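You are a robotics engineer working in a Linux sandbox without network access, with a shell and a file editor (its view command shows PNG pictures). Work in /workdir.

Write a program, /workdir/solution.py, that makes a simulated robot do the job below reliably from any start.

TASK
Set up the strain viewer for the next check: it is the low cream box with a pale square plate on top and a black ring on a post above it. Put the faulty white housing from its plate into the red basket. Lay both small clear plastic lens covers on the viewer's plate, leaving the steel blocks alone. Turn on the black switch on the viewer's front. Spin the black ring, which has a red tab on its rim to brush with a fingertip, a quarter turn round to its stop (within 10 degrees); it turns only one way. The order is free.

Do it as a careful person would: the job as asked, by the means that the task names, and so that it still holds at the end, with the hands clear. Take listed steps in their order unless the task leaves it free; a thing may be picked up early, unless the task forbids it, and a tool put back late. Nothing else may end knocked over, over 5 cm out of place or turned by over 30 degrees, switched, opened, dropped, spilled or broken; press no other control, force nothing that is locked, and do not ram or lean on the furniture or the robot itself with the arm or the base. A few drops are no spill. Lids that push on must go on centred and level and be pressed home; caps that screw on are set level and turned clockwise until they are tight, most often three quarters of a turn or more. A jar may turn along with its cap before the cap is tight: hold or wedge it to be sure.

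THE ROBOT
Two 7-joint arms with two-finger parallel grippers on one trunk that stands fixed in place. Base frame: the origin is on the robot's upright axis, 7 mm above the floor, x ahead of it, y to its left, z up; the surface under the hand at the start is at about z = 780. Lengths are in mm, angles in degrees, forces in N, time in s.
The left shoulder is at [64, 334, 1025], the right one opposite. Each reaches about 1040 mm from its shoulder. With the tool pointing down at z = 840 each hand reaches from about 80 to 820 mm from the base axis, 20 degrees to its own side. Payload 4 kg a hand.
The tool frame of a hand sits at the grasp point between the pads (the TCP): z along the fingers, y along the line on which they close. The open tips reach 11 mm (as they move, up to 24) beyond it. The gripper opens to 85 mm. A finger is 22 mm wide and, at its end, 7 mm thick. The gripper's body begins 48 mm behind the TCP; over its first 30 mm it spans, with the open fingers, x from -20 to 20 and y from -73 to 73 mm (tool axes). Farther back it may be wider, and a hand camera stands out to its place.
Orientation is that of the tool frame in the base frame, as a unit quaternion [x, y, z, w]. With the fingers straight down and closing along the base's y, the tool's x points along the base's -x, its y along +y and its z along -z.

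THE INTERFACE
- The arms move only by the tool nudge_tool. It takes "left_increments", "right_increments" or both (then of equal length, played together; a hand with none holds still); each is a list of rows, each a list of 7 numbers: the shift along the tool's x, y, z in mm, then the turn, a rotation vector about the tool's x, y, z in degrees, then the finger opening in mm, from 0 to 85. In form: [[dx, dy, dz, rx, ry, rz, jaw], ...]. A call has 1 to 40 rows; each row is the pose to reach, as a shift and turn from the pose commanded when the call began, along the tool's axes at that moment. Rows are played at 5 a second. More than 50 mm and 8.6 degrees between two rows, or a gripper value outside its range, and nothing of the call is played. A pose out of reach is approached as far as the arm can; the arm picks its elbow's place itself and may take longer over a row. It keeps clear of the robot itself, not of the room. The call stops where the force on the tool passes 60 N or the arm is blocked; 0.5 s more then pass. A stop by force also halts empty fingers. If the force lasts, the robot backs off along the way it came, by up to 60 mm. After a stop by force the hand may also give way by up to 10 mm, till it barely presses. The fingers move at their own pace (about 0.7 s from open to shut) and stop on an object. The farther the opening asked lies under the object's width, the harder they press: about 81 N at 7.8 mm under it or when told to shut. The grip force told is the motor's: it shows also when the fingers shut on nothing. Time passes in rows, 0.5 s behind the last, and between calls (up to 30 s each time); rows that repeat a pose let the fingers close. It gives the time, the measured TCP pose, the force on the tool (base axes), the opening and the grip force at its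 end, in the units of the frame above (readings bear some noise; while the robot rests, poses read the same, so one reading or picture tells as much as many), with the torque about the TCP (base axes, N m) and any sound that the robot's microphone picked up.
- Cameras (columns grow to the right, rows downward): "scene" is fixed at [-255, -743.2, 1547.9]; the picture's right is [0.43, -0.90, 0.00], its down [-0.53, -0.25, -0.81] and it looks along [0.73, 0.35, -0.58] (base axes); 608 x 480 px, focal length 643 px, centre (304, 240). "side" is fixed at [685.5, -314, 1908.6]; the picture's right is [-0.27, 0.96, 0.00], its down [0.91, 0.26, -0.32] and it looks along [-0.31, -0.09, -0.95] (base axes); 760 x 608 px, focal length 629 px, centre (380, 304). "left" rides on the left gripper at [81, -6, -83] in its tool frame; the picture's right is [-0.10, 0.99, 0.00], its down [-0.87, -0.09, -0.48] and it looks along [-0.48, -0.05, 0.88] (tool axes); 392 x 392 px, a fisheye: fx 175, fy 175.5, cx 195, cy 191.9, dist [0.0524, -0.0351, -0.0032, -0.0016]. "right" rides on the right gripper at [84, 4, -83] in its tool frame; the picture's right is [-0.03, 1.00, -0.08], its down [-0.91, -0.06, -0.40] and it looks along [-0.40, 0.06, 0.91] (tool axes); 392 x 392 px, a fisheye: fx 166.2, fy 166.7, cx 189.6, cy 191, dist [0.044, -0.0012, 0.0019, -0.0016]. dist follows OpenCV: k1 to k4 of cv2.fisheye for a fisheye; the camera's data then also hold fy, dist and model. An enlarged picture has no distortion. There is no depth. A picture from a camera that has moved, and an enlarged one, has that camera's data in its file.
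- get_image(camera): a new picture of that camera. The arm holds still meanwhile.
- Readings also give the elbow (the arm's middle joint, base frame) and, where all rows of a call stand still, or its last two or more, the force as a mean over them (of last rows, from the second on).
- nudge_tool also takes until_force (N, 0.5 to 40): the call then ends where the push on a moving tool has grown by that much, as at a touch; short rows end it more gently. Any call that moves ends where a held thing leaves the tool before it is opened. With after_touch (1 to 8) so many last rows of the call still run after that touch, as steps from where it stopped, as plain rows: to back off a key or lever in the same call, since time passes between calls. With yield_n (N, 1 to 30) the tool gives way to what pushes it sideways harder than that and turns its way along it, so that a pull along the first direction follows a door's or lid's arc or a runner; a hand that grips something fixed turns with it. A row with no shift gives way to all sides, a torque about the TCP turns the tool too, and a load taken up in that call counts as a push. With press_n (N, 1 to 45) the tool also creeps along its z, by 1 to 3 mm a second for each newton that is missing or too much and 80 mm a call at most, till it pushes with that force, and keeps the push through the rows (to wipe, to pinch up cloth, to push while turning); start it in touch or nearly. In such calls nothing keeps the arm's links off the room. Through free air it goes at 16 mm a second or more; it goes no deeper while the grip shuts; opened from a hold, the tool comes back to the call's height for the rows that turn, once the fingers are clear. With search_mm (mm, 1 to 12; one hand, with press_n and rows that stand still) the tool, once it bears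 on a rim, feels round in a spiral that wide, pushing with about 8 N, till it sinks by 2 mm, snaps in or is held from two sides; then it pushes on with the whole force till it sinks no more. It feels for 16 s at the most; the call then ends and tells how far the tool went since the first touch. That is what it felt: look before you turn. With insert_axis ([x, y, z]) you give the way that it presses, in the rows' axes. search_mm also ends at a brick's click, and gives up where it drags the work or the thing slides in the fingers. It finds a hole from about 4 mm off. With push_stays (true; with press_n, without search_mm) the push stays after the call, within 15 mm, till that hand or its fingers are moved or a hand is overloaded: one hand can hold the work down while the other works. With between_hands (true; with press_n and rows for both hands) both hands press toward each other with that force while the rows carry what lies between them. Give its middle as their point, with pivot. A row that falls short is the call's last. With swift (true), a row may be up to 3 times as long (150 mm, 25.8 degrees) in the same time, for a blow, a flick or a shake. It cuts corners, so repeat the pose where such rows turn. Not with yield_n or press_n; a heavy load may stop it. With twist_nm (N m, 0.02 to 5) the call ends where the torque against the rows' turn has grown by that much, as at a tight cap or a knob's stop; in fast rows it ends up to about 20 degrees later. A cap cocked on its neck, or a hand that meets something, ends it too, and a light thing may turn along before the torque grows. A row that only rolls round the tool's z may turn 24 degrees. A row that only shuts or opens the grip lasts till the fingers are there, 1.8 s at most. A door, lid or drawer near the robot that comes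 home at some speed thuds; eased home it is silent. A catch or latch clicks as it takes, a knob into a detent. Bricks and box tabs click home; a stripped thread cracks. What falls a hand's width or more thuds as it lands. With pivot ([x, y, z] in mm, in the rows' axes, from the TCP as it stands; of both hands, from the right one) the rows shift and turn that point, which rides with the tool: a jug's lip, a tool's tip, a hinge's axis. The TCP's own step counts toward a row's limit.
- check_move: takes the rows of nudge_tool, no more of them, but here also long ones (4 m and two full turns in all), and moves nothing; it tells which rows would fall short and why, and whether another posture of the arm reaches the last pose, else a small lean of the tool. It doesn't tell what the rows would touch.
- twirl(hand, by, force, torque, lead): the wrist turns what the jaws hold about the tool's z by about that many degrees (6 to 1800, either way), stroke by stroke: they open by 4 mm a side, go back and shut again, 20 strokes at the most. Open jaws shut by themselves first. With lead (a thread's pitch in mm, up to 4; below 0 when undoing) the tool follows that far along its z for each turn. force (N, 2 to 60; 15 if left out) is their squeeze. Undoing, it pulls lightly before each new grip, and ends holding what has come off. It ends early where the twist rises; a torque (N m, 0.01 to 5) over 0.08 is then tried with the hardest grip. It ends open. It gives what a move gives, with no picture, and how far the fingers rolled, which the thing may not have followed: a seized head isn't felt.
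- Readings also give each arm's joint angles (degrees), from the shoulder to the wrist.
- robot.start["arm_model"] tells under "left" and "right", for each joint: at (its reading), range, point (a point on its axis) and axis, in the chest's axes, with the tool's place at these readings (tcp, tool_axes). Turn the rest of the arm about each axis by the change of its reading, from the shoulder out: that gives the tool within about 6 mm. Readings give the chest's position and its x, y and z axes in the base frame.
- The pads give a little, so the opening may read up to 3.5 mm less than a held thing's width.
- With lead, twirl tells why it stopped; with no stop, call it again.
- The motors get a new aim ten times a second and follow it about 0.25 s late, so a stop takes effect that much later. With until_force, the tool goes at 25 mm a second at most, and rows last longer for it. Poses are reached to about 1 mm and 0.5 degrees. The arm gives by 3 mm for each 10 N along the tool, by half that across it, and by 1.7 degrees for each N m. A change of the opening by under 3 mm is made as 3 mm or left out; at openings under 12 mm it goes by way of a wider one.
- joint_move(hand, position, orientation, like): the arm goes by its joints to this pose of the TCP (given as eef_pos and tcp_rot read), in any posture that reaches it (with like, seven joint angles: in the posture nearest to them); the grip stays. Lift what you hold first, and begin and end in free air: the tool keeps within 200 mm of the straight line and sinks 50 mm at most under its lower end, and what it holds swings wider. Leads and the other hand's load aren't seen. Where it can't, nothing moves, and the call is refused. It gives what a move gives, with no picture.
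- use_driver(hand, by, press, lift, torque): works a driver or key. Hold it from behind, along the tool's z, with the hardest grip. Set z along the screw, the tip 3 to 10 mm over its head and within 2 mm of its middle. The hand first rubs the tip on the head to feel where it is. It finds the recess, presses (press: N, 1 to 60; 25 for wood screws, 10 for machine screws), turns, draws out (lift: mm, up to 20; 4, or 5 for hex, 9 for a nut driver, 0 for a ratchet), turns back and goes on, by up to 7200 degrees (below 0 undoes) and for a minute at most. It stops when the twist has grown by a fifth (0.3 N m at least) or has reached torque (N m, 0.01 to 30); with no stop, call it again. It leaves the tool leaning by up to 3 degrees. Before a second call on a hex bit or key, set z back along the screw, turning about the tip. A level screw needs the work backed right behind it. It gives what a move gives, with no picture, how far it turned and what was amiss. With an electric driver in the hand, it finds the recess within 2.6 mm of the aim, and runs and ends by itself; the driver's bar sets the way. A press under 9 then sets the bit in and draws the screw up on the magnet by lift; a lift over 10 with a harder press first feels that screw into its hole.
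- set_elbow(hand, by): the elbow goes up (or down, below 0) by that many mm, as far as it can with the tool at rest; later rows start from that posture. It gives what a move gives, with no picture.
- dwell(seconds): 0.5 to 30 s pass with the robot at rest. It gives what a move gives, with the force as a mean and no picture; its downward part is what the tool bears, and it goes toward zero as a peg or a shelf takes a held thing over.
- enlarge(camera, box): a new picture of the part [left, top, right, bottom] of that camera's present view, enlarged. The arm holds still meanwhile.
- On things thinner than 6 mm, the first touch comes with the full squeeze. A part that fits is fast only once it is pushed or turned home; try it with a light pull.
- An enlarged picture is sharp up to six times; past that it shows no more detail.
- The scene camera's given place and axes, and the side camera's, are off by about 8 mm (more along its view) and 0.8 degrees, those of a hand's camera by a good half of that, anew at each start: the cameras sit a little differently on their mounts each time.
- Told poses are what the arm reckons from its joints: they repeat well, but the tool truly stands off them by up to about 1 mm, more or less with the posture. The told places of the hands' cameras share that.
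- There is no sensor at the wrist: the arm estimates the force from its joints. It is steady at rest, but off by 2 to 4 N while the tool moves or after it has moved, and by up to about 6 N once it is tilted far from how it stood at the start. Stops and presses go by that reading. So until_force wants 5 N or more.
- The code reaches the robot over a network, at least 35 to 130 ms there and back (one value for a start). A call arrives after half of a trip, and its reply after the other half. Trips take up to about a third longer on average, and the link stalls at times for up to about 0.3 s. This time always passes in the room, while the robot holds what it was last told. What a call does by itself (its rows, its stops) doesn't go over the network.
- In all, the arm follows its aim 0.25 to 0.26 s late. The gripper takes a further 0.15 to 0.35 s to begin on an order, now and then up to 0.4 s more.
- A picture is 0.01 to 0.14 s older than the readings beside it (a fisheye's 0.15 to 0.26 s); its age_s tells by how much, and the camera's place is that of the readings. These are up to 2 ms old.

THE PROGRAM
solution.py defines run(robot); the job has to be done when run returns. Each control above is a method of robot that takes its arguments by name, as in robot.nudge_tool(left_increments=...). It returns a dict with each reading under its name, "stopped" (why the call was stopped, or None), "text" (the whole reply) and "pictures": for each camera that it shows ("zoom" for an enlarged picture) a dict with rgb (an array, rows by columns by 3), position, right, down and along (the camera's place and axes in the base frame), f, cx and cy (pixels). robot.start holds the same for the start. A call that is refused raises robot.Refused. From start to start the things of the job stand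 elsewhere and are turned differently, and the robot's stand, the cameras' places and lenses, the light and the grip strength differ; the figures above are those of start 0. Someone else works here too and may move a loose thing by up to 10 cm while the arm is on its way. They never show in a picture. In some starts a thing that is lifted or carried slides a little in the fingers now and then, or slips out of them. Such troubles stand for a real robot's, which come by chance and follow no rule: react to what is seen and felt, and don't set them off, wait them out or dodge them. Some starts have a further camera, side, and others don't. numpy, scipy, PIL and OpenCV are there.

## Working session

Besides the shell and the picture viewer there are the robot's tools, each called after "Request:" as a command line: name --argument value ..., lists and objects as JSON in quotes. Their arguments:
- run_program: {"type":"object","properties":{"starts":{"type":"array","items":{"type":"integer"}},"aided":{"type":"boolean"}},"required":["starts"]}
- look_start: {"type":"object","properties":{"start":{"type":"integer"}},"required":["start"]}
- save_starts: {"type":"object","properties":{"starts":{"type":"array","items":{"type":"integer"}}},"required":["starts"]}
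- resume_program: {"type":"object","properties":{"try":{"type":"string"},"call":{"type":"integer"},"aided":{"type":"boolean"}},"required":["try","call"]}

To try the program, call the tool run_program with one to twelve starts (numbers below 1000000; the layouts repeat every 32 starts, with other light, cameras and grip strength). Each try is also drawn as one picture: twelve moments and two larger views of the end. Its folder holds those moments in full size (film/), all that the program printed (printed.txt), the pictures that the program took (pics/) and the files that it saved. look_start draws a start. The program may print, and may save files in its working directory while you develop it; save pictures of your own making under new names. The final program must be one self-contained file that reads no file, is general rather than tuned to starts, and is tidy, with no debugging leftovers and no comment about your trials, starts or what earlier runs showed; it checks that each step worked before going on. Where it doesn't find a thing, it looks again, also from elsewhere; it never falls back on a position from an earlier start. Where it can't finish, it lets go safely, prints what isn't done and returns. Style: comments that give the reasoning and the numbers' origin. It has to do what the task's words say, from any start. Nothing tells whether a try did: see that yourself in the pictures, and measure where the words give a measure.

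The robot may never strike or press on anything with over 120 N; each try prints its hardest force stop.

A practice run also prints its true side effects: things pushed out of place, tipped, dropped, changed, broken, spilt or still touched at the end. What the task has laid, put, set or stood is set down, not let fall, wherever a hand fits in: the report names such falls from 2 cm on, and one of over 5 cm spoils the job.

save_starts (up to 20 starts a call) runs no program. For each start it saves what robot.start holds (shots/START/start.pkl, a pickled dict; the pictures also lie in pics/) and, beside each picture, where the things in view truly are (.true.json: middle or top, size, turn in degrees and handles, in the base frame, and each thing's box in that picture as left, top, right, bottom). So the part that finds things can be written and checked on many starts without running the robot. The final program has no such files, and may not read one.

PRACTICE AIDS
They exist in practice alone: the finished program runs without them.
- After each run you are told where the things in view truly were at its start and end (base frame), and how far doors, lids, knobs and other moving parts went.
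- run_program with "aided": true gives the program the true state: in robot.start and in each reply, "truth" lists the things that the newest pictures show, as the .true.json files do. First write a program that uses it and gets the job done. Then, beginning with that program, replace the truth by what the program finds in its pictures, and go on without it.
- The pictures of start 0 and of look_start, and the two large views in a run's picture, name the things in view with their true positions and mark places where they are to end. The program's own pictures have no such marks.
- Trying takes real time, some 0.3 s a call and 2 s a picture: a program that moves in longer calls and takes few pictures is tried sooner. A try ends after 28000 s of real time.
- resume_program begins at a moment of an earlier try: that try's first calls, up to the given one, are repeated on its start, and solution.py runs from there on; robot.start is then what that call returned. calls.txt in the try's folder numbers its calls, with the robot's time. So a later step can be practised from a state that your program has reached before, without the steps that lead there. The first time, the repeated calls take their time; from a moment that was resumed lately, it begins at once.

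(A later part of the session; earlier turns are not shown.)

```bash
cd /workdir/dev && cat src/40_plan.py src/45_scene.py
```

```text
# ----------------------------------------------------------------------------------------------
# Planning: clearances, postures for a stroke of the tool, and ways through free air.
# ----------------------------------------------------------------------------------------------

NO_LOAD = np.zeros((0, 4))
WORK_GAP = 1.5       # least gap during a slow stroke, over the 2 mm in the hand's outline
JOINT_LEVERS = np.array([1, 1, 0.7, 0.7, 0.3, 0.3, 0.1])     # about how far each joint's turn moves the hand

# A stroke is a short row of tool poses that begins in free air. cost ranks it among its rivals.
Stroke = namedtuple("Stroke", "poses cost")
Option = namedtuple("Option", "stroke first last cost")     # with the postures at its two ends
Route = namedtuple("Route", "postures cost")


class Room:
    """Upright blocks with rounded edges, and the idle arm. groups: pairs of a place and blocks in its
    frame; these are grown by the doubt about where they are."""

    def __init__(self, groups, doubt, idle_arm):
        rows, self.names = [], []
        for place, blocks, grown in [(*group, doubt) for group in groups] + [(Place(0, 0, 0, 0, 1), STAND, 0)]:
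            for name, low, high, radius in blocks:
                low, high = np.array(low, float), np.array(high, float)
                half = place.scale * ((high - low) / 2 - [radius, radius, 0]) + grown * EZ
                rows.append([*place.to_base((low + high) / 2), *heading(place.yaw)[:2], *half, place.scale * radius + grown])
                self.names.append(name)
        for x, y, z, radius in idle_arm:
            rows.append([x, y, z, 1, 0, 0, 0, radius + 20, radius + 20])
            self.names.append("idle arm")
        self.rows = np.array(rows, np.float32)

    @staticmethod
    def distances(points, rows):
        x, y, z, cos, sin, half_x, half_y, half_z, radius = rows.T
        points = points.astype(np.float32)
        dx, dy = points[:, :1] - x, points[:, 1:2] - y

        def corner(a, b):
            return np.sqrt(np.maximum(a, 0) ** 2 + np.maximum(b, 0) ** 2) + np.minimum(np.maximum(a, b), 0)

        flat = corner(np.abs(cos * dx + sin * dy) - half_x, np.abs(cos * dy - sin * dx) - half_y) - radius
        return corner(flat, np.abs(points[:, 2:] - z) - half_z)

    def gap(self, centres, radii, touching=()):
        """For each set of spheres, the least gap to the blocks not named in touching, up to 60 mm.
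        A block that is far from a ball round all the spheres is left out, for speed."""
        rows = self.rows[[name not in touching for name in self.names]]
        out = np.full(len(centres), 60.0)
        for i in range(0, len(centres), 64):
            part = centres[i:i + 64]
            middle = part.mean(1)
            size = (np.linalg.norm(part - middle[:, None], axis=2) + radii).max()
            near = rows[self.distances(middle, rows).min(0) < size + 60]
            if len(near):
                gaps = self.distances(part.reshape(-1, 3), near).min(1).reshape(len(part), -1) - radii
                out[i:i + 64] = np.minimum(gaps.min(1), 60.0)
        return out

    def open_to(self, eye, points):
        """Which of the points can be seen from the eye. Rays are tested every 12 mm over the 700 mm
        next to the points; beyond that they have left everything that is tall."""
        points = np.atleast_2d(points)
        length = np.linalg.norm(eye - points, axis=1)[:, None, None]
        rays = points[:, None] + unit(eye - points)[:, None] * np.minimum(np.arange(15, 700, 12)[:, None], length)
        return self.gap(rays, np.zeros(1), ("stand", "thing", "target")) > 0


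def carried(tools, spheres):
    return spheres[:, :3] @ tools[:, :3, :3].transpose(0, 2, 1) + tools[:, None, :3, 3]


class Planner:
    """Plans for one arm with a given opening and load (spheres in the tool frame).
    tried: the last poses of earlier strokes."""

    def __init__(self, arm, room, opening, load=NO_LOAD, tried=()):
        self.arm, self.room, self.load, self.tried = arm, room, load, tried
        self.fingers, self.body = finger_spheres(opening), body_spheres(opening, arm.camera)

    def hand_gaps(self, tools, touching=(), loaded=True):
        """The gaps of the fingers with the load, and of the hand's body. The fingers and the load may
        come up to the blocks named in touching. The block named target is the load before it is taken."""
        tips = self.room.gap(carried(tools, self.fingers), self.fingers[:, 3], touching)
        if loaded and len(self.load):
            tips = np.minimum(tips, self.room.gap(carried(tools, self.load), self.load[:, 3], (*touching, "target")))
        return tips, self.room.gap(carried(tools, self.body), self.body[:, 3])

    def arm_gaps(self, q):
        """The links against the room, and the hand against the arm's own upper arm and column."""
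        tools, points, axes = self.arm.forward(q)
        gaps = [self.room.gap(*self.arm.link_spheres(tools, points, axes))]
        hand, shoulder = carried(tools, HAND_BULK), points[:, None, 1]
        for link in (points[:, None, 3] - shoulder, -285 * EZ):
            along = np.clip(((hand - shoulder) * link).sum(-1) / (link * link).sum(-1), 0, 1)
            apart = np.linalg.norm(hand - shoulder - along[..., None] * link, axis=2) - HAND_BULK[:, 3] - 75
            gaps.append(apart.min(1))
        return gaps

    def gaps(self, q):
        """For each posture: the fingers with the load, the hand's body, and the three of arm_gaps."""
        return np.column_stack([*self.hand_gaps(self.arm.forward(q)[0]), *self.arm_gaps(q)])

    def gap_between(self, poses, touching):
        """The hand's least gap between the poses of a stroke, where the viewer's thin lead may lie."""
        tools = np.linspace(poses[:-1], poses[1:], 5)[1:-1].reshape(-1, 4, 4)
        return np.min(self.hand_gaps(tools, touching, loaded=False), initial=np.inf)

    def options(self, strokes, touching=(), least=WORK_GAP, most=60):
        """The postures in which the best strokes can be made, cheapest first. Narrow gaps, joints
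        near their limits and joints that have to race all add to a stroke's own cost. So does being
        within some 20 degrees and 30 mm of an earlier stroke: a second try is made another way."""
        strokes = [s for s in strokes if self.arm.may_reach(np.array(s.poses)).all()]
        if not strokes:
            return []
        poses = np.array([s.poses for s in strokes])
        # At the last pose a load rests where it lies or is to lie, so its own gap doesn't count.
        gaps = np.array([self.hand_gaps(poses[:, i], touching if i else (), i == 0 or i < poses.shape[1] - 1)
                         for i in range(poses.shape[1])])
        gaps = np.vstack([gaps.min(0), gaps[0].min(0) - 6])     # tips, body, and the beginning in free air
        cost = np.array([s.cost for s in strokes]) + np.array([6, 12, 8]) @ (1 / (np.maximum(gaps, 0) + 2))
        cost += 4 * sum(np.exp(-(((poses[:, -1] - old) / (0.5, 0.5, 0.5, 30)) ** 2).sum((1, 2))) for old in self.tried)
        clear = (i for i in np.argsort(cost) if gaps[:, i].min() >= least and self.gap_between(poses[i], touching) >= least)
        chosen = np.fromiter(itertools.islice(clear, most), int)
        if not len(chosen):
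            return []
        q, index = self.arm.postures(poses[chosen, 0])
        index, trail = chosen[index], np.zeros((len(q), 0, 7))
        for i in range(poses.shape[1]):
            q, reached = self.arm.follow(q, poses[index, i])
            good = reached & (self.arm.slack(q) > 3)
            q, index, trail = q[good], index[good], np.concatenate([trail, q[:, None]], axis=1)[good]
        if not len(q):
            return []
        checked = trail[:, sorted({*range(0, trail.shape[1], 2), trail.shape[1] - 1})]
        arm_gap = np.min(self.arm_gaps(checked.reshape(-1, 7)), axis=0).reshape(len(q), -1).min(1)
        race = np.degrees(np.abs(np.diff(trail, axis=1)).max(axis=(1, 2), initial=0))
        cost = cost[index] + 12 / (np.maximum(arm_gap, 0) + 4) + 12 / self.arm.slack(trail).min(1) + (race / 25) ** 2
        return [Option(strokes[index[i]], trail[i, 0], trail[i, -1], cost[i])
                for i in np.argsort(cost) if arm_gap[i] >= least and race[i] < 45]

    def way_points(self, way, spread, draw):
        """Random postures round a way. With a load they are drawn in the room, so that the load stays
        near its track while the hand swings round it."""
        def along(rows, t):
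            return np.column_stack([np.interp(t, np.linspace(0, 1, len(rows)), column) for column in rows.T])

        count = 400
        t, spread = draw.uniform(-0.1, 1.1, count), spread * draw.uniform(0.2, 1.2, (count, 1))
        via = along(way, t)
        if len(self.load):
            track = self.arm.forward(way)[0][:, :3, 3]
            points = along(track, t + draw.normal(0, spread[:, 0])) + draw.normal(0, spread * (120, 120, 80))
            turns = Rotation.from_rotvec(draw.normal(0, spread * (0.4, 0.4, 1.6))).as_matrix()
            via = self.arm.follow(via, pose(turns @ self.arm.forward(via)[0][:, :3, :3], points), 8)[0]
        else:
            via = via + draw.normal(0, spread * np.ones(7))
        return np.clip(via, self.arm.low + 0.1, self.arm.high - 0.1)

    def route(self, start, goal, wanted, toll=None):
        """Postures from start to goal with straight legs in joint space that keep the wanted gap, and
        the way's cost; or None. Way points are drawn round the straight line, ever wider, and each is
        joined to the best way so far and to its neighbours. toll(tools) prices the time spent at
        tool poses. With one, or if it is winding, the first way found is bettered in further rounds."""
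        nodes = ends = np.array([start, goal])
        end_gaps = self.gaps(ends)

        def prices(a, b):
            rates, size = np.ones(len(a)), np.abs(b - a).max(1)
            for spacing in (12, 1.2):     # a quick sieve first; 1.2 degrees are at most 20 mm at the hand
                legs = np.flatnonzero(np.isfinite(rates))
                if not len(legs):
                    break
                counts = (np.degrees(size[legs]) / spacing).astype(int) + 3
                q = np.vstack([np.linspace(a[leg], b[leg], count) for leg, count in zip(legs, counts)])
                # Near an end that is itself closer to something, the gap only has to grow.
                away = np.degrees(np.abs(q[:, None] - ends).max(2))
                need = np.minimum((end_gaps - 3 + wanted * away[..., None] / 40).min(1), wanted)
                rate = np.where((self.gaps(q) >= need).all(1), 1.0, np.inf)
                if toll:
                    rate += toll(self.arm.forward(q)[0])
                rates[legs] = np.add.reduceat(rate, np.cumsum(counts) - counts) / counts
            return rates * (size + 0.3 * np.linalg.norm(b - a, axis=1) + 0.25)     # the last for the halt

        net, draw = np.full((2, 2), prices(ends[:1], ends[1:])[0]), np.random.default_rng(0)
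        way, widening, narrowing = [0, 1], iter(np.linspace(0.2, 1.2, 12)), iter((0.6, 0.4, 0.3, 0.2, 0.1))
        while True:
            costs, following = dijkstra(net, directed=False, indices=1, return_predecessors=True)
            found = np.isfinite(costs[0])
            if found:
                way = [0]
                while way[-1] != 1:
                    way.append(following[way[-1]])
            spread = next(narrowing if found else widening, None)
            if not spread or found and len(way) <= 3 and not toll:
                return Route(list(nodes[way]), costs[0]) if found else None
            via = self.way_points(nodes[way], spread, draw)
            via = via[self.gaps(via).min(1) >= wanted][:70]
            new, nodes = np.arange(len(via)) + len(nodes), np.vstack([nodes, via])
            apart = np.linalg.norm((via[:, None] - nodes) * JOINT_LEVERS, axis=2)
            apart[:, way], apart[np.arange(len(via)), new] = 0, np.inf
            i, j = (index.ravel() for index in np.broadcast_arrays(new[:, None], np.argsort(apart)[:, :len(way) + 3]))
            net = np.pad(net, (0, len(via)), constant_values=np.inf)
            net[i, j] = prices(nodes[i], nodes[j])


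# ----------------------------------------------------------------------------------------------
# What is known about the workplace.
# ----------------------------------------------------------------------------------------------

# shapes: the thing on each face that it can lie on. period: the turn after which it looks the same.
# step: of the sweeps for it, in mm. hold_at: where along its length it is gripped. sides: the
# directions, in its own frame, from which the hand may come. tilts: the fingers' angles from the upright.
Kind = namedtuple("Kind", "name shapes period step hold_at sides tilts")
HOUSING = Kind("housing", [HOUSING_SHAPE.lying(*way) for way in ((0, 0), (0, 180), (14, 180), (0, 90), (0, -90))],
               360, 3.0, -8.0, (0, 180), (5, 20, 30, 37, 44, 50, 57, 64))     # held by its two tall walls
COVER = Kind("lens cover", [COVER_SHAPE.lying(0, roll) for roll in (0, 180, 90, -90)],
             180, 3.0, 0.0, (0, 90, 180, 270), (5, 20, 30, 37, 44, 57))
BASKET = Kind("basket", [BASKET_SHAPE], 180, 8.0, 0.0, (), ())


class Thing:
    def __init__(self, kind):
        self.kind, self.place, self.shape = kind, None, kind.shapes[0]
        self.views = ()      # the pictures that show it at this place
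        self.fallen = False  # whether it slipped out of the fingers when it was last held

    @property
    def on_edge(self):
        return self.shape.size[2] > self.shape.size[1]

    def moved_to(self, place):
        self.place, self.views = place, ()

    def believe(self, match):
        """Take a match over, if there is one. Returns whether there is."""
        if match:
            self.place, self.shape, self.views = match.place, match.shape, match.views
        return bool(match)


class Scene:
    def __init__(self):
        self.viewer, self.ring_turn = None, 0.0
        self.doubt = 60.0     # mm by which the viewer may be off: one far camera can't tell size from distance
        self.housing, self.basket, self.covers = Thing(HOUSING), Thing(BASKET), [Thing(COVER), Thing(COVER)]

    def known_things(self, without):
        return [thing for thing in (self.basket, self.housing, *self.covers) if thing.place and thing is not without]

    def room(self, arm_spheres=NO_LOAD, target=None, without=None):
        groups = [(self.viewer, FIXTURES + tab_block(self.ring_turn))]
        for thing in self.known_things(without):
            solid = solid_block("target" if thing is target else "thing", thing.shape.size)
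            groups.append((thing.place, basket_blocks() if thing is self.basket else solid))
        return Room(groups, self.doubt, arm_spheres)

    def screens(self, sought):
        things = [(BASKET_WALLS if thing is self.basket else thing.shape, thing.place) for thing in self.known_things(sought)]
        return [(VIEWER_SHAPE, self.viewer), (GAUGE_AND_BOOTH, self.viewer), *things]

    def in_basket(self, place):
        if not self.basket.place:
            return False
        x, y, z = np.abs(self.basket.place.to_model(place.foot))
        return x < 95 and y < 65 and z < 30

    def on_plate(self, place):
        """A cover reaches 30 mm from its middle, so this keeps all of it on the plate of 140 mm."""
        x, y, z = np.abs(self.viewer.to_model(place.foot) - PLATE_TOP * EZ)
        return max(x, y) < 40 and z < 5

    def let_down(self, thing, points):
        """The points let down on to whatever would bear the thing there."""
        x, y, _ = self.viewer.to_model(points).T
        heights = np.select([np.maximum(abs(x), abs(y)) < 96, (100 < x) & (x < 160) & (abs(y) < 120)], [PLATE_TOP, FOOT_TOP])
        if self.basket in self.known_things(thing):
            heights += BASKET_FLOOR * (np.abs(self.basket.place.to_model(points))[:, :2] < (95, 65)).all(1)
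        return self.viewer.to_base(np.column_stack([x, y, heights]))

    def resting(self, thing, place):
        return place._replace(z=self.let_down(thing, [place.foot])[0, 2], scale=self.viewer.scale)

    def possible_feet(self, thing, points):
        """Those of the points, let down, at which the thing could lie. This rules out the other cover
        and the corner with the steel blocks."""
        feet = self.let_down(thing, points)
        spots = self.viewer.to_model(feet)[:, :2]
        on_bench = ((spots > BENCH[:2]) & (spots < BENCH[2:])).all(1)
        may_share = ("lead", "thing") if thing is self.basket else ("lead",)
        return feet[on_bench & (self.room(without=thing).gap(feet[:, None] + 12 * EZ, np.zeros(1), may_share) > 6)]

    def support(self, place):
        """The names of the blocks that a thing at this place lies on."""
        height = self.viewer.to_model(place.foot)[2]
        if self.in_basket(place):
            return "basket floor", "bench"
        return ("box",) if height > 60 else ("foot",) if height > 10 else ("bench",)

    def is_free(self, thing, place, gap):
        """Whether the thing could lie here: well on a surface, and with this gap all round."""
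        x, y, z = self.viewer.to_model(place.foot)
        on_top = max(abs(x), abs(y)) < 76 if z > 60 else x > BENCH[0] + 45 and y > BENCH[1] + 45
        rim = place.to_base(thing.shape.size * list(itertools.product((-0.5, 0, 0.5), (-0.5, 0, 0.5), [0.4])))
        return on_top and self.room(without=thing).gap(rim[None], np.zeros(1), self.support(place))[0] >= gap

    def fall_toll(self, tools):
        """The harm if a load fell from these tool poses. Hard parts bounce about as far as they
        fall, so it is the greater the nearer the bench's edges are. The plate's middle catches a fall."""
        x, y, z = self.viewer.to_model(tools[..., :3, 3]).T
        fall = z - 25 - PLATE_TOP * np.clip((90 - np.maximum(abs(x), abs(y))) / 40, 0, 1)     # it hangs 25 mm low
        return (fall / 60) ** 2 * (1 + 8 * np.exp((BENCH[0] - x) / 90) + 8 * np.exp((BENCH[1] - y) / 90))

    # Spots are pairs of a place and its cost.

    def basket_spots(self):
        basket = self.basket.place
        return [(Place(*basket.to_base([x, y, BASKET_FLOOR]), basket.yaw + turn, basket.scale), np.hypot(x, 2 * y) / 200)
                for x, y, turn in itertools.product((-50, 0, 50), (-20, 0, 20), range(0, 360, 30))]

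    def plate_spots(self):
        """Toward the plate's corners, so that either cover leaves room for the other and the fingers."""
        return [(Place(*self.viewer.to_base([x, y, PLATE_TOP]), self.viewer.yaw + turn, self.viewer.scale), 0.0)
                for x, y, turn in itertools.product((-29, 29), (-29, 29), range(0, 360, 15))]

    def open_spots(self, thing):
        """Bare bench to the left and right of the viewer, for a change of grip."""
        spots = [Place(*self.viewer.to_base([x, y, 0]), 0.0, self.viewer.scale)
                 for x, y in itertools.product((-190, -110, -30, 50), (-215, -180, 185, 225))]
        spots = [s for s in spots if np.linalg.norm(s.foot - thing.place.foot) > 40 and self.is_free(thing, s, 35)]
        return [(spot._replace(yaw=turn), 0.0) for spot in spots for turn in range(0, 360, 30)]
```

```bash
cd /workdir/dev && cat src/50_strokes.py src/55_body.py
```

```text
# ----------------------------------------------------------------------------------------------
# Strokes: the tool's ways to take, set down, turn and look.
# ----------------------------------------------------------------------------------------------

TIP_LIFT = 2.5    # the pads' lowest corner over the surface: the cameras find heights to about 1 mm

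# take, put: the tool's pose in the thing's level frame as it lies now, and as it is to lie.
# laid: its shape then. load: spheres round it in the tool's frame.
Grip = namedtuple("Grip", "take put laid width opening load cost")


def leaning(lean, tilt):
    """The direction from the tips to the wrist: tilt degrees from the upright, toward the heading lean."""
    return np.sin(np.radians(tilt)) * heading(lean) + np.cos(np.radians(tilt)) * EZ


def grips(thing, play):
    """Grips across a flat thing, opened play mm wider than it. The fingers close level and tilt about the line on which they
    close, because the ring hangs over the plate and an upright hand doesn't fit under it.
    Where reach or the post forbid a square grip, the fingers may stand skew to the sides; the thing
    then either turns square as they close or is held by the pads' edges."""
    kind, scale = thing.kind, thing.place.scale
    laid, sides, skews, lifted_from = thing.shape, kind.sides, (0, -10, 10, -20, 20), lambda side: np.eye(4)
    if kind is COVER and thing.on_edge:
        # It is taken by its ends, and the hand rocks over by a quarter turn on the way, which lays it flat.
        laid, sides, skews = kind.shapes[0], (90, -90), (0,)

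        def lifted_from(side):
            return pose(spin(EX, side), scale * laid.size[[0, 2, 1]] * [0, side / 180, 0.5])

    size, hold = scale * laid.size, scale * kind.hold_at * EX
    radius = size[2] / 2
    xs, ys = (np.linspace(-1, 1, n) * max(half - radius, 0) for half, n in zip(size[:2] / 2 + 1, (4, 2)))
    spheres = np.array([(x, y, radius) for x in xs for y in ys])
    for side, skew, tilt, flip, raised in itertools.product(sides, skews, kind.tilts, (1, -1), (0, 4)):
        width, length = size[[1, 0]] if side % 180 == 0 else size[[0, 1]]
        if raised and tilt < 45:      # a higher grip only serves to keep a low hand off the surface
            continue
        tool = tool_pose(flip * heading(side + skew + 90), -leaning(side + skew, tilt), np.zeros(3))
        pad = apply(tool, [(x, 0, tip_reach(width) - back) for x in np.linspace(-PAD_HALF, PAD_HALF, 8)
                           for back in range(0, 38, 3)])
        lift = max(TIP_LIFT + raised, size[2] - 28) - pad[:, 2].min()     # the pad, 38 mm long, spans its top edge
        # The part of the pad that lies on the thing's side is centred on the place to hold.
        contact = pad[pad[:, 2] + lift < size[2]].mean(0)
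        tool = shifted(tool, hold + [-contact[0], -contact[1], lift])
        centres = np.vstack([(spheres - hold) @ spin(EZ, turn).T + hold for turn in {0, skew}])
        load = np.column_stack([apply(np.linalg.inv(tool), centres), np.full(len(centres), radius)])
        span = width * np.cos(np.radians(skew)) + length * abs(np.sin(np.radians(skew)))
        cost = (tilt / 60) ** 2 + (skew / 11) ** 2 + raised / 2.5 + 0.5 * (width > length)
        yield Grip(lifted_from(side) @ tool, tool, laid, width, min(span + play, WIDE_OPEN), load, cost)


def landings(end, cost, shares=(1,)):
    """Strokes that end at this tool pose: in from the wrist's side along one of several slopes (the
    flat, long ones pass under the ring), and the last few mm straight down. shares: of the slopes' lengths."""
    x, y, z = -end[:3, 2]
    lean, tilt = np.degrees([np.arctan2(y, x), np.arccos(z)])
    slopes = ((0, 70, 14), (min(tilt, 50), 60, 12), (68, 80, 6), (80, 140, 5))
    for (slope, length, drop), share in itertools.product(slopes, shares):
        poses = [shifted(end, drop * EZ + t * length * leaning(lean, slope)) for t in np.linspace(share, 0, 5)]
        yield Stroke([*poses, end], cost + share * length / 200 + 3 / drop)


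# The shut fingers are 13 mm thick at the tip, and 27 mm from 6 mm behind it.
FINGERTIP = np.array([(sx * x, sy * y, tip_reach(0) - back) for sx in (-1, 1) for sy in (-1, 1)
                      for x, y, first in ((PAD_HALF, 6.5, 0), (7.5, 13.5, 6)) for back in range(first, 40, 2)])


def fingertip_at(point, ahead, z, roll, floor, top):
    """The tool pose in which the shut fingers, along z, just touch an upright face at point from
    behind. They reach down to floor; the face ends at top. At a roll of 0 or 180 degrees their
    broad edge is in front."""
    tool = tool_pose(spin(z, roll) @ unit(ahead - z * (ahead @ z)), z, np.zeros(3))
    outline = apply(tool, FINGERTIP)
    lift = floor - outline[:, 2].min()
    outline = outline[outline[:, 2] + lift < top]
    reach, across = outline @ ahead, np.cross(EZ, ahead)
    middle = (outline[reach > reach.max() - 2] @ across).mean()
    return shifted(tool, (point - reach.max() * ahead - middle * across) * [1, 1, 0] + lift * EZ)


def finger_directions(step, rolls):
    """Directions and rolls for a pushing finger, with a cost that favours the upright and the square."""
    leans = [(0, 0)] + list(itertools.product(range(0, 360, step), (15, 28, 38, 46, 53)))
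    return [(-leaning(lean, tilt), roll + flip, (tilt / 35) ** 2 + abs(roll) / 60 + 2 * (roll % 90 > 0))
            for lean, tilt in leans for roll in rolls for flip in (0, 180)]


def push_strokes(thing, side, skew, distance):
    """Slide a thing toward side (degrees, in its own frame) with the shut fingers. They may go skew to
    the face that they bear on, but always along a line through its middle, so that it doesn't spin away."""
    kind, place = thing.kind, thing.place
    size, ahead, way = place.scale * thing.shape.size, heading(place.yaw + side), heading(place.yaw + side + skew)
    middle, (half, half_across) = place.to_base(kind.hold_at * EX), size[[0, 1] if side % 180 == 0 else [1, 0]] / 2
    if half * abs(np.tan(np.radians(skew))) > half_across:
        return
    # A face is given by how far ahead of the foot's middle it lies, and how low the fingers may go there.
    outside, inside = (-half, TIP_LIFT + 1), (half - WALL, RIB_TOP + 1)
    faces = [outside]
    if thing.shape is HOUSING.shapes[0]:     # it can be drawn by a wall's inner face; its nose has no wall
        faces = {0: [outside], 180: [inside]}.get(side, [outside, inside])
    for (offset, floor), (z, roll, cost) in itertools.product(faces, finger_directions(6, range(-60, 91, 30))):
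        point = middle + way * (offset - (middle - place.foot) @ ahead) / (way @ ahead)
        touch = fingertip_at(point, ahead, z, roll, place.z + floor, place.z + size[2] - 1)
        along = [shifted(touch, t * way) for t in (-5, distance / 3, 2 * distance / 3, distance, distance - 5)]
        up = 50 * unit(EZ - 2 * z)
        # The fingers come in lengthwise, or else back over the thing and down behind it.
        for come in ((up, up / 2), (30 * EZ + 45 * way, 20 * EZ)):
            yield Stroke([*(shifted(along[0], by) for by in come), *along, shifted(along[-1], up)], cost)


def ring_strokes(viewer, turn, beyond):
    """Brush the tab round with the shut fingers' tip, from turn to some degrees beyond the stop.
    The fingers keep their direction and only roll, so that their broad edge always faces the tab."""
    floor, top = (viewer.to_base([0, 0, z])[2] for z in (RING_TOP + 11, TAB_TOP))
    for z, roll, cost in finger_directions(20, [0]):
        arc = []
        for angle in [*np.linspace(turn - 10, 90 + beyond, 10), 80]:
            ahead = viewer.axes @ heading(angle - 90)
            behind = viewer.to_base(tab_position(angle)) - viewer.scale * TAB_RADIUS * ahead
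            arc.append(fingertip_at(behind, ahead, z, roll, floor, top))
        yield Stroke([shifted(arc[0], 45 * EZ), *arc, shifted(arc[-1], 45 * EZ)], cost)


SWITCH_OPENING = 50.0     # the idle finger then stays well clear of the 30 mm paddle


def switch_strokes(viewer, turn, beyond):
    """Push the paddle's upper end over with one pad, from turn to some degrees beyond ON.
    A gripped paddle would swing the wrist through 440 mm, which the arm often can't follow; this way
    the hand keeps its attitude. slant is the fingers' angle from the switch's axis, cant the pad's
    angle from the upright; the paddle goes from 45 degrees left of the upright to 45 right."""
    axis, scale = viewer.axes[:, 0], viewer.scale

    def blade(angle):
        along = viewer.axes @ spin(EX, angle) @ EZ
        return along, np.cross(axis, along)

    for slant, cant, flip in itertools.product(range(40, 91, 10), (-30, -20, -10, 0, 10), (1, -1)):
        up, ahead = blade(cant)
        sin, cos = np.sin(np.radians(slant)), np.cos(np.radians(slant))
        z, edge = cos * axis - sin * up, sin * axis + cos * up
        # The pad's inner corner stays 2 mm off the collar. The point that bears lies further along
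        # the tip's edge, where that leaves the paddle, 18 mm out from the collar.
        run = min(2 * PAD_HALF, (18 * scale - 2) / sin)
        to_tcp = (run - PAD_HALF) * edge - tip_reach(SWITCH_OPENING) * z + SWITCH_OPENING / 2 * ahead
        hub = viewer.to_base(SWITCH_HUB) - (2 + run * sin) * axis
        arc = []
        for angle in np.linspace(turn, 90 + beyond, 9) - 45:
            along, normal = blade(angle)
            # While the paddle leans toward the pad, its end bears on the pad's face; the tip reaches
            # well past it, or it would ride up on the end. Later the tip bears on the paddle's face,
            # and reaches less far, for a longer lever.
            end = hub + scale * (14 * along - PADDLE_THICKNESS / 2 * normal)
            past = scale * np.interp(angle, (-25, 15), (8.5, 5.0))
            arc.append(tool_pose(flip * ahead, z, end - past * (up if angle < cant else along) + to_tcp))
        come, leave = shifted(arc[0], -6 * ahead), shifted(arc[-1], -8 * blade(45)[1])
        yield Stroke([shifted(come, -50 * z), come, *arc, leave, shifted(leave, -50 * z)],
                     ((cant + 20) / 20) ** 2 + ((slant - 70) / 30) ** 2)


def faces_switch(viewer, eye):
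    """Whether the eye is within 50 degrees of the switch's axis."""
    return unit(viewer.to_model(eye) - SWITCH_HUB)[0] < -0.64


def eye_points(target, distances, elevations):
    return [target + distance * leaning(azimuth, 90 - elevation)
            for distance, elevation, azimuth in itertools.product(distances, elevations, range(0, 360, 30))]


def look_poses(arm, eye, target):
    """Tool poses from which the hand's camera sees the target. It is kept 18 degrees above the middle
    of the picture, which leaves some 27 degrees round it free of the fingers."""
    ray, sight = arm.camera[:3, :3] @ spin(EX, 18) @ EZ, unit(target - eye)
    from_ray = np.linalg.inv(tool_pose(unit(np.cross(ray, EX)), ray, arm.camera[:3, 3]))
    return [tool_pose(spin(sight, roll) @ unit(np.cross(sight, EZ)), sight, eye) @ from_ray for roll in range(0, 360, 45)]


# ----------------------------------------------------------------------------------------------
# Driving the arms.
# ----------------------------------------------------------------------------------------------

GUARD = 8.0       # N that end a stroke as a touch: twice the error of the force reading


class Refusal(Trouble):
    pass


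class Body:
    """Turns poses and postures into the robot's controls, and keeps the latest readings."""

    def __init__(self, robot):
        self.robot, self.reading = robot, robot.start
        self.arms = [Arm(hand, robot.start) for hand in ("left", "right")]
        self.jaw = {arm: min(self.width(arm), WIDE_OPEN) for arm in self.arms}
        self.aim = {arm: self.tool(arm) for arm in self.arms}     # rows count from the pose last commanded
        self.settled = True

    def tool(self, arm):
        return arm.read_pose(self.reading)

    def joints(self, arm):
        return arm.read_joints(self.reading)

    def width(self, arm):
        return self.reading[arm.hand + "_width"]

    def force(self, arm):
        return np.array(self.reading[arm.hand + "_ft_force"])

    def spheres(self):
        """Both arms as they stand, to tell what they hide from a camera."""
        return np.vstack([arm.outline(self.reading, np.vstack([finger_spheres(width), body_spheres(width, arm.camera)]))
                          for arm in self.arms for width in [min(self.width(arm), WIDE_OPEN)]])

    def send(self, control, **arguments):
        """Returns why the call was stopped, or None."""
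        try:
            reply = getattr(self.robot, control)(**arguments)
        except self.robot.Refused as refusal:
            raise Refusal(f"the robot refused a move ({refusal})") from None
        self.reading, self.settled = {**self.reading, **reply}, control == "dwell"
        return reply["stopped"]

    def enlarge(self, camera, box):
        """A picture may be 0.26 s older than the pose that comes with it, so the arm has to rest first."""
        if not self.settled:
            self.send("dwell", seconds=0.5)
        return self.robot.enlarge(camera=camera, box=box)["pictures"]["zoom"]

    def note_aim(self, arm, goal):
        cut_short = self.reading["stopped"] or "out of reach" in self.reading["text"]
        self.aim[arm] = self.tool(arm) if cut_short else goal

    def glide(self, arm, poses, step=20.0, guard=None):
        """Through the poses in straight lines, step mm and 6 degrees a row at the most.
        Returns why it was stopped, or None."""
        path = [self.aim[arm]]
        for goal in poses:
            here = path[-1]
            shift, turn = goal[:3, 3] - here[:3, 3], Rotation.from_matrix(here[:3, :3].T @ goal[:3, :3]).as_rotvec()
            count = int(max(np.linalg.norm(shift) / step, np.degrees(np.linalg.norm(turn)) / 6)) + 1
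            path += [pose(here[:3, :3] @ Rotation.from_rotvec(t * turn).as_matrix(), here[:3, 3] + t * shift)
                     for t in np.arange(1, count + 1) / count]
        for first in range(1, len(path), 40):
            part = path[first:first + 40]
            steps = np.linalg.inv(self.aim[arm]) @ np.array(part)
            rows = np.column_stack([steps[:, :3, 3], Rotation.from_matrix(steps[:, :3, :3]).as_rotvec(degrees=True),
                                    np.full(len(steps), self.jaw[arm])])
            arguments = {arm.hand + "_increments": rows.tolist(), **({"until_force": guard} if guard else {})}
            stopped = self.send("nudge_tool", **arguments)
            self.note_aim(arm, part[-1])
            if stopped:
                return stopped
        return None

    def set_jaw(self, arm, opening):
        """The gripper may take 0.75 s to begin and 0.7 s to move, so the pose is held for six rows."""
        self.jaw[arm] = float(np.clip(opening, 0, WIDE_OPEN))
        self.send("nudge_tool", **{arm.hand + "_increments": [[0, 0, 0, 0, 0, 0, self.jaw[arm]]] * 6})
        self.note_aim(arm, self.aim[arm])

    def go_to(self, arm, posture):
        """Returns why it was stopped, or None."""
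        goal = arm.forward(posture)[0][0]
        stopped = self.send("joint_move", hand=arm.hand, position=goal[:3, 3].tolist(),
                            orientation=Rotation.from_matrix(goal[:3, :3]).as_quat().tolist(),
                            like=np.degrees(posture).tolist())
        self.note_aim(arm, goal)
        return stopped
```

```bash
cd /workdir/dev && cat src/60_camera.py src/65_match.py
```

```text
# ----------------------------------------------------------------------------------------------
# Cameras. All looking is done in enlarged pictures: they are sharper and have no distortion.
# ----------------------------------------------------------------------------------------------


class Camera:
    def __init__(self, name, picture, arm=None):
        self.name, self.arm, self.told = name, arm, told_pose(picture)
        self.size = np.array(picture["rgb"].shape[1::-1])
        self.focal = np.array([picture["f"], picture.get("fy", picture["f"])])
        self.centre = np.array([picture["cx"], picture["cy"]])
        self.fisheye = picture["dist"] if picture.get("model") == "fisheye" else None
        # How it truly sits against its told place (mm and degrees in its own axes), and the stated size of that.
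        self.error = np.zeros(6)
        self.slack = np.array([8, 8, 14, 0.8, 0.8, 0.8]) * (0.5 if arm else 1)
        self.dazzled = False     # whether a quarter of a picture has been burnt out, so that pale parts may vanish

    def corrected(self, told):
        return told @ pose(Rotation.from_rotvec(self.error[3:], degrees=True).as_matrix(), self.error[:3])

    def now(self, reading):
        return self.corrected(self.arm.read_pose(reading) @ self.arm.camera if self.arm else self.told)

    def pixels(self, slopes):
        """Where rays with these slopes against the camera's axis lie in the whole picture."""
        if self.fisheye is not None:
            angle = np.arctan(np.linalg.norm(slopes, axis=-1, keepdims=True))
            slopes = unit(slopes) * angle * np.polyval([*self.fisheye[::-1], 1], angle ** 2)
        return self.centre + self.focal * slopes

    def box(self, reading, points):
        """The part of the picture to enlarge for these points, or None if they are out of view. Beyond
        a slope of 1.6 an enlarged picture is too stretched to be of use; past six times nothing is gained."""
        local = apply(np.linalg.inv(self.now(reading)), points)
        slopes = np.clip(local[:, :2] / np.maximum(local[:, 2:], 1), -1.6, 1.6)
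        pixels = np.clip(self.pixels(slopes), 0, self.size)
        if local[:, 2].max() < 30 or np.ptp(slopes, axis=0).min() < 0.01 or np.ptp(pixels, axis=0).min() < 6:
            return None
        # A fisheye's box is widened till it holds its own straightened corners, so the innermost ones count.
        frame = self.pixels(corners(slopes.min(0), slopes.max(0))).reshape(2, 2, 2)
        low = np.clip([frame[0, :, 0].max(), frame[:, 0, 1].max()], 0, self.size)
        high = np.clip([frame[1, :, 0].min(), frame[:, 1, 1].min()], 0, self.size)
        half = np.maximum(high - low, self.size / 8) / 2
        middle = np.clip((low + high) / 2, half, self.size - half)
        return np.round([*(middle - half), *(middle + half)]).astype(int).tolist()


def blur(image, sigma):
    return cv2.GaussianBlur(image, (0, 0), sigma)


class View:
    """A picture without distortion. robot: spheres round the robot's parts as they stood.
    screens: pairs of a shape and its place that may hide what is sought."""

    def __init__(self, camera, picture, robot, screens=()):
        self.camera, self.told, self.robot, self.screens = camera, told_pose(picture), robot, screens
        self.lens = np.array([[picture["f"], 0, picture["cx"] - 0.5], [0, picture["f"], picture["cy"] - 0.5], [0, 0, 1]])
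        self.rgb = picture["rgb"].astype(np.float32)
        self.size = np.array(self.rgb.shape[1::-1])
        self.fields = {}

    @property
    def eye(self):
        return apply(self.told, self.camera.error[:3])

    def rays(self, points):
        """Pixels times depth, and depth."""
        return apply(np.linalg.inv(self.camera.corrected(self.told)), points) @ self.lens.T

    def pixels(self, points):
        rays = self.rays(points)
        return rays[..., :2] / np.maximum(rays[..., 2:], 1)

    def per_mm(self, points):
        return self.lens[0, 0] / max(np.median(self.rays(points)[:, 2]), 30)

    def outline(self, shape, place, count):
        points, pieces = shape.edges(place.to_model(self.eye), count)
        return place.to_base(points), place.scale * pieces @ place.axes.T

    @cached_property
    def unexplained(self):
        """0 within about 1 mm of the screens' own edges, which could pass for a thing's; 1 elsewhere."""
        mask = np.ones(self.size[::-1], np.uint8)
        for shape, place in self.screens:
            points, pieces = self.outline(shape, place, 800)
            ends = np.stack([points - pieces / 2, points + pieces / 2], axis=1)[self.frames(points)]
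            if len(ends):
                width = int(2 * self.per_mm(ends[:, 0])) + 2
                cv2.polylines(mask, list(self.pixels(ends).round().astype(np.int32)), False, 0, width)
        return mask

    def frames(self, points):
        pixels = self.pixels(points)
        return ((pixels > 2) & (pixels < self.size - 3)).all(1) & (self.rays(points)[:, 2] > 30)

    def shows(self, points):
        shown = self.frames(points)
        to_robot, radii = self.robot[:, :3] - self.eye, self.robot[:, 3]
        along, distance = unit(points - self.eye) @ to_robot.T, np.linalg.norm(points - self.eye, axis=1)
        shown &= ~((along > radii) & (along < distance[:, None]) & ((to_robot ** 2).sum(1) - along ** 2 < radii ** 2)).any(1)
        for shape, place in self.screens:
            shown &= ~shape.hides(place.to_model(self.eye), place.to_model(points))
        return shown

    def read(self, image, points, shifts):
        """The image's values at each point (columns) after each shift (rows)."""
        rays = self.rays(points).astype(np.float32).T[:, None]
        rays = rays + (self.rays(shifts) - self.rays(np.zeros(3))).astype(np.float32).T[:, :, None]
        u, v = rays[:2] / np.maximum(rays[2], 1) + 0.5
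        width, height = self.size.tolist()
        at = np.clip(v, 0, height - 1).astype(np.int32) * width + np.clip(u, 0, width - 1).astype(np.int32)
        return image.reshape(width * height, *image.shape[2:]).take(at, axis=0)

    @cached_property
    def tones(self):
        """How dark and how red each pixel is, from 0 to 1. Black parts have under 0.35 of the bench's
        brightness. In red ones red exceeds the other colours by over 0.5 of itself; a colour cast gives 0.2."""
        rgb = blur(self.rgb, 0.8)
        brightness = rgb.max(2)
        red = np.clip(((rgb[..., 0] - rgb[..., 1:].max(2)) / (rgb[..., 0] + 12) - 0.25) / 0.15, 0, 1)
        dark = np.clip((0.55 - brightness / (np.percentile(brightness, 80) + 1)) / 0.2, 0, 1)
        return np.pad(np.dstack([dark * (1 - red), red])[1:-1, 1:-1], ((1, 1), (1, 1), (0, 0)), constant_values=0.15)

    def keep_red_outlines(self):
        """Wipe out all edges but those round red things. They get the faint contrast of a pale part."""
        red = binary_fill_holes(self.tones[..., 1] > 0.5)[..., None]
        self.tones, self.rgb = red * np.float32(RED), red * np.float32([3, 3, 3])

    def edge_field(self, sigma):
        """For each pixel a complex number: its phase is twice the direction across the edge, its size
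        goes to 1 on any edge that stands out of the grain, however faint. Soft shading is taken off."""
        sigma = 1.26 ** round(np.log(max(sigma, 0.8)) / np.log(1.26))
        if sigma not in self.fields:
            sharp = blur(self.rgb, sigma) - 0.85 * blur(self.rgb, 3 * sigma)
            slope = cv2.Sobel(sharp, -1, 1, 0) + 1j * cv2.Sobel(sharp, -1, 0, 1)
            energy = (np.abs(slope) ** 2).sum(2)
            grain = np.percentile(energy[::4, ::4], 35) + (0.2 / sigma) ** 2
            field = (slope ** 2).sum(2) / (np.maximum(energy, blur(energy, 1.5 * sigma)) + 4 * grain)
            self.fields[sigma] = np.pad(field[1:-1, 1:-1], 1).astype(np.complex64) * self.unexplained
        return self.fields[sigma]

    def directions(self, points, pieces):
        """How pieces of edge run in the picture, as complex numbers."""
        return unit(self.pixels(points + pieces) - self.pixels(points)) @ [1, 1j]

    def edge_evidence(self, points, pieces, shifts, grain):
        """For each piece of edge after each shift: 1 where the picture has such an edge, -1 where it has
        one across it, and 0 where it has none. Clutter thus adds up to nothing. grain is the blur in mm;
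        it sets how exactly the edges have to lie."""
        field = self.edge_field(grain * self.per_mm(points))
        return (self.read(field, points, shifts) * np.conj(-self.directions(points, pieces) ** 2).astype(np.complex64)).real

    def nearest_edges(self, points, pieces, reach):
        """Look up to reach mm across each piece of edge. Returns where an edge is, the direction across
        it (mm per pixel) and whether there is one. Averaging along the piece brings out faint edges."""
        pixels, per_mm = self.pixels(points), self.per_mm(points)
        along = self.pixels(points + pieces) - pixels
        across = unit(along[:, ::-1] * [1, -1])
        reach = max(reach * per_mm, 2)
        steps = np.arange(-reach - 3, reach + 3, 0.5)
        strips = (pixels[:, None, None] + along[:, None, None] * np.linspace(-0.5, 0.5, 7)[:, None, None]
                  + across[:, None, None] * steps[:, None]).astype(np.float32)
        colours = cv2.remap(self.rgb, strips.reshape(len(points), -1, 2), None, cv2.INTER_LINEAR,
                            borderMode=cv2.BORDER_REPLICATE).reshape(len(points), 7, -1, 3).mean(1)
        slope = np.linalg.norm(gaussian_filter1d(colours, 2, axis=1, order=1), axis=2)
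        grain = np.percentile(slope, 25) + 0.02
        before, peak, after, steps = slope[:, :-2], slope[:, 1:-1], slope[:, 2:], steps[1:-1]
        merit = (peak > before) & (peak >= after) & (peak > 2 * grain) & (np.abs(steps) <= reach)
        merit = merit * peak / (peak + 6 * grain) * np.exp(-0.7 * (steps / reach) ** 2)
        best = np.arange(len(points)), merit.argmax(1)
        offset = steps[best[1]] + 0.25 * (after - before)[best] / np.maximum((2 * peak - before - after)[best], 1e-6)
        return pixels + across * offset[:, None], across / per_mm, merit[best] > 0


# ----------------------------------------------------------------------------------------------
# Matching shapes to pictures: a coarse sweep over places, then an exact fit, then a verdict.
# ----------------------------------------------------------------------------------------------

# score: from 0 for chance to 1 for a perfect match. length: mm of edge that it was taken over.
Match = namedtuple("Match", "score shape place length views", defaults=(1.0, ()))
NO_SHIFT = np.zeros((1, 3))

# A right match scores 0.4 to 0.8, less in glare. The best of the many wrong ones that a whole
# bench offers reaches about 0.35, so less proof is asked for at a place where a thing is expected.
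EXPECTED, LIKELY, SURE = 0.28, 0.37, 0.47


def grid(low, high, step):
    return np.stack(np.meshgrid(*(np.arange(a, b + 1e-6, step) for a, b in zip(low, high))), -1).reshape(-1, len(low))


def tone_match(view, shape, place, shifts):
    """From 0 to 1, for each shift (rows) and each of the shape's marks."""
    tones = view.read(view.tones, place.to_base(shape.marks[:, :3]), shifts)
    return 1 - np.abs(tones - shape.marks[:, 3:].astype(np.float32)).max(2)


def sweep(view, shape, place, shifts, grain):
    """How well the shape matches after each shift from the place. Edges are only read where the tones fit."""
    score = np.ones(len(shifts))
    if len(shape.marks):
        score = tone_match(view, shape, place, shifts).mean(1)
        score = (score > 0.65) * score ** 2
    if score.any():
        points, pieces = view.outline(shape, place, 90)
        score[score > 0] *= view.edge_evidence(points, pieces, shifts[score > 0], grain).mean(1)
    return score


def best_matches(view, guesses, shifts, grain, most, apart):
    """The best few among the guesses (shape and place) after any shift, no two of them close together."""
    scores = np.array([sweep(view, shape, place, shifts, grain) for shape, place in guesses])
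    which, scores, matches = scores.argmax(0), scores.max(0), []
    while len(matches) < most and scores.max() > 0:
        i = scores.argmax()
        shape, place = guesses[which[i]]
        matches.append(Match(scores[i], shape, place.moved(shifts[i])))
        scores[np.linalg.norm(shifts - shifts[i], axis=1) < apart] = 0
    return matches


def ranked(matches):
    """Of two equally good matches, the one that explains more edges is the likelier."""
    return sorted(matches, key=lambda match: (0.2 - match.score) * match.length)


def first_sure(batches, least=LIKELY):
    """Go through lists of matches until one is beyond doubt. Returns the best so far, or None."""
    good = []
    for batch in batches:
        good = ranked([*good, *(match for match in batch if match.score > least)])
        if good and good[0].score > SURE:
            break
    return good[0] if good else None


def verdict(view, shape, place, grain):
    """The match over what isn't hidden; half of the shape has to be in view for a full score. Edges that
    fall together count once. A long line or a corner of something else can match much of a small
    shape, so the worse half of it, cut in any direction, counts as much as the whole."""
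    points, pieces = view.outline(shape, place, 300)
    shown = view.shows(points) & (view.read(view.unexplained, points, NO_SHIFT)[0] > 0)
    if shown.sum() < 10:
        return Match(0.0, shape, place)
    evidence = view.edge_evidence(points[shown], pieces[shown], NO_SHIFT, grain)[0]
    spots = view.pixels(points[shown]) @ [1, 1j] / view.per_mm(points)
    spread = max(np.linalg.norm(pieces[0]), 4 * grain)
    lengths = spread / np.exp(-np.pi * np.abs((spots[:, None] - spots) / spread) ** 2 / 2).sum(1)
    ways, cuts = view.directions(points[shown], pieces[shown]), np.exp(1j * np.radians(np.arange(0, 360, 30)))[:, None]
    halves = lengths * (np.vstack([(spots - spots.mean()) * cuts, ways ** 2 * cuts]).real > 0)
    score = (lengths @ evidence / lengths.sum() + (halves @ evidence / (halves.sum(1) + 1e-9)).min()) / 2
    score *= min(2 * shown.mean(), 1)
    if len(shape.marks):
        shown = view.shows(place.to_base(shape.marks[:, :3]))
        score *= tone_match(view, shape, place, NO_SHIFT)[0] @ shown / max(shown.sum(), 1)
    return Match(score, shape, place, lengths.sum())


def sightings(views, shape, place, reach):
    """For each view: points of the shape, where they are seen, and the direction in which that counts."""
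    found = []
    for view in views:
        points, pieces = view.outline(shape, place, int(60 + 1.5 * shape.size.max()))
        shown = view.shows(points)
        if shown.any():
            pixels, across, seen = view.nearest_edges(points[shown], pieces[shown], reach)
            found.append((view, place.to_model(points[shown][seen]), pixels[seen], across[seen]))
    return found


def adjust(found, place, expected, slack, noise, cameras=()):
    """The place that best explains the sightings; the cameras' errors are adjusted with it. slack tells,
    for each of a place's numbers, how far it may be from the expected one. Sightings that are off by
    more than noise (mm) count less and less."""
    usual = np.concatenate([expected, np.zeros(6 * len(cameras))])
    slack = np.concatenate([slack, *(camera.slack for camera in cameras)]) + 1e-9
    values = np.concatenate([place, *(camera.error for camera in cameras)])

    def misfits(numbers):
        for camera, error in zip(cameras, numbers[7:].reshape(-1, 6)):
            camera.error = error
        return np.concatenate([[], *(((view.pixels(Place(*numbers[:7]).to_base(points)) - pixels) * across).sum(1)
                                     for view, points, pixels, across in found)]) / noise

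    misfit, off, step = misfits(values), (values - usual) / slack, np.zeros(len(values))
    effect = np.column_stack([misfits(values + change) - misfit for change in np.diag(slack / 100)]) * 100
    for _ in range(8):
        # Neighbouring points on an edge err together, so some six of them count as one.
        weighted = effect.T / (1 + (misfit + effect @ step) ** 2) ** 1.5 / 6
        step = -np.linalg.solve(weighted @ effect + np.eye(len(values)), weighted @ misfit + off)
    misfits(values + slack * step)
    return Place(*(values + slack * step)[:7])


def fit(views, shape, place, slack, reach, expected=None):
    """Draw the shape on to the pictures' edges, looking for them ever closer by."""
    expected = expected or place
    for reach in np.geomspace(reach, 1.0, 5):
        place = adjust(sightings(views, shape, place, reach), place, expected, slack, reach / 2.5)
    return place


def viewer_matches(view, middles, step):
    """Sweep squares of 300 mm in steps of so many mm and degrees. The bench is the higher the larger the
    workplace is. Since the box is square, each quarter turn gets a match of its own."""
    matches, shifts = [], grid((-150, -150, 0), (150, 150, 0), step)
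    for scale, (x, y) in itertools.product(np.linspace(0.925, 1.075, 60 // step), middles):
        place = Place(x, y, BENCH_HEIGHT * scale, 0, scale)
        likely = shifts[tone_match(view, VIEWER_SHAPE, place, shifts).mean(1) > 0.6]
        for quarter in range(0, 360, 90) if len(likely) else ():
            guesses = [(VIEWER_SHAPE, place._replace(yaw=quarter + yaw)) for yaw in range(0, 90, step)]
            matches += best_matches(view, guesses, likely, 0.4 * step, 1, 50)
    return ranked(matches)


def fit_viewer(views, guess, reach=6):
    """The viewer as one camera sees it, that camera's error included."""
    place = fit(views, VIEWER_SHAPE, guess, (30, 30, 20, 5, 0.02, 1.5, 1.5), reach)
    return Match(max(verdict(view, VIEWER_SHAPE, place, 0.8).score for view in views), VIEWER_SHAPE, place)


def align_viewer(views, place, doubt):
    """The same, from a place that may be off by doubt mm. The bevels give the viewer many parallel
    edges, and a fit may catch the wrong ones; a second, finer sweep sets that right."""
    matches = []
    for size, step, turn in ((doubt, 5, 3), (8, 2, 1)):
        shifts = grid([-size] * 3, [size] * 3, step)
        for yaw in (place.yaw - turn, place.yaw, place.yaw + turn):
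            turned = Place(*place.foot, yaw, place.scale)
            evidence = sum(view.edge_evidence(*view.outline(VIEWER_SHAPE, turned, 200), shifts, 0.4 * step).sum(1)
                           for view in views)
            matches = ranked([*matches, fit_viewer(views, turned.moved(shifts[evidence.argmax()]), step + 1)])
        place = matches[0].place
    return matches[0]


def fit_thing(views, kind, shape, guess):
    """Its height is known from what it lies on; it may be canted by the plate's edge of 2 mm."""
    place = fit(views, shape, guess, (8, 8, 0.7, 8, 0, 1.5, 1.5), 1.2 * kind.step)
    return verdict(views[-1], shape, place, 0.12 * kind.step)._replace(views=views)


def thing_matches(view, kind, feet, scale):
    """The best fits of a thing that lies at one of these points, on any face and turned any way."""
    feet = feet[view.shows(feet + kind.shapes[0].size[2] * EZ)] if len(feet) > 400 else feet
    if not len(feet):
        return []
    middle, matches = Place(*feet.mean(0), 0, scale), []
    for shape in kind.shapes:
        guesses = [(shape, middle._replace(yaw=yaw)) for yaw in range(0, kind.period, 9)]
        matches += best_matches(view, guesses, feet - middle.foot, 0.33 * kind.step, 3, 1.5 * kind.step)
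    return ranked(fit_thing([view], kind, match.shape, match.place) for match in matches)
```

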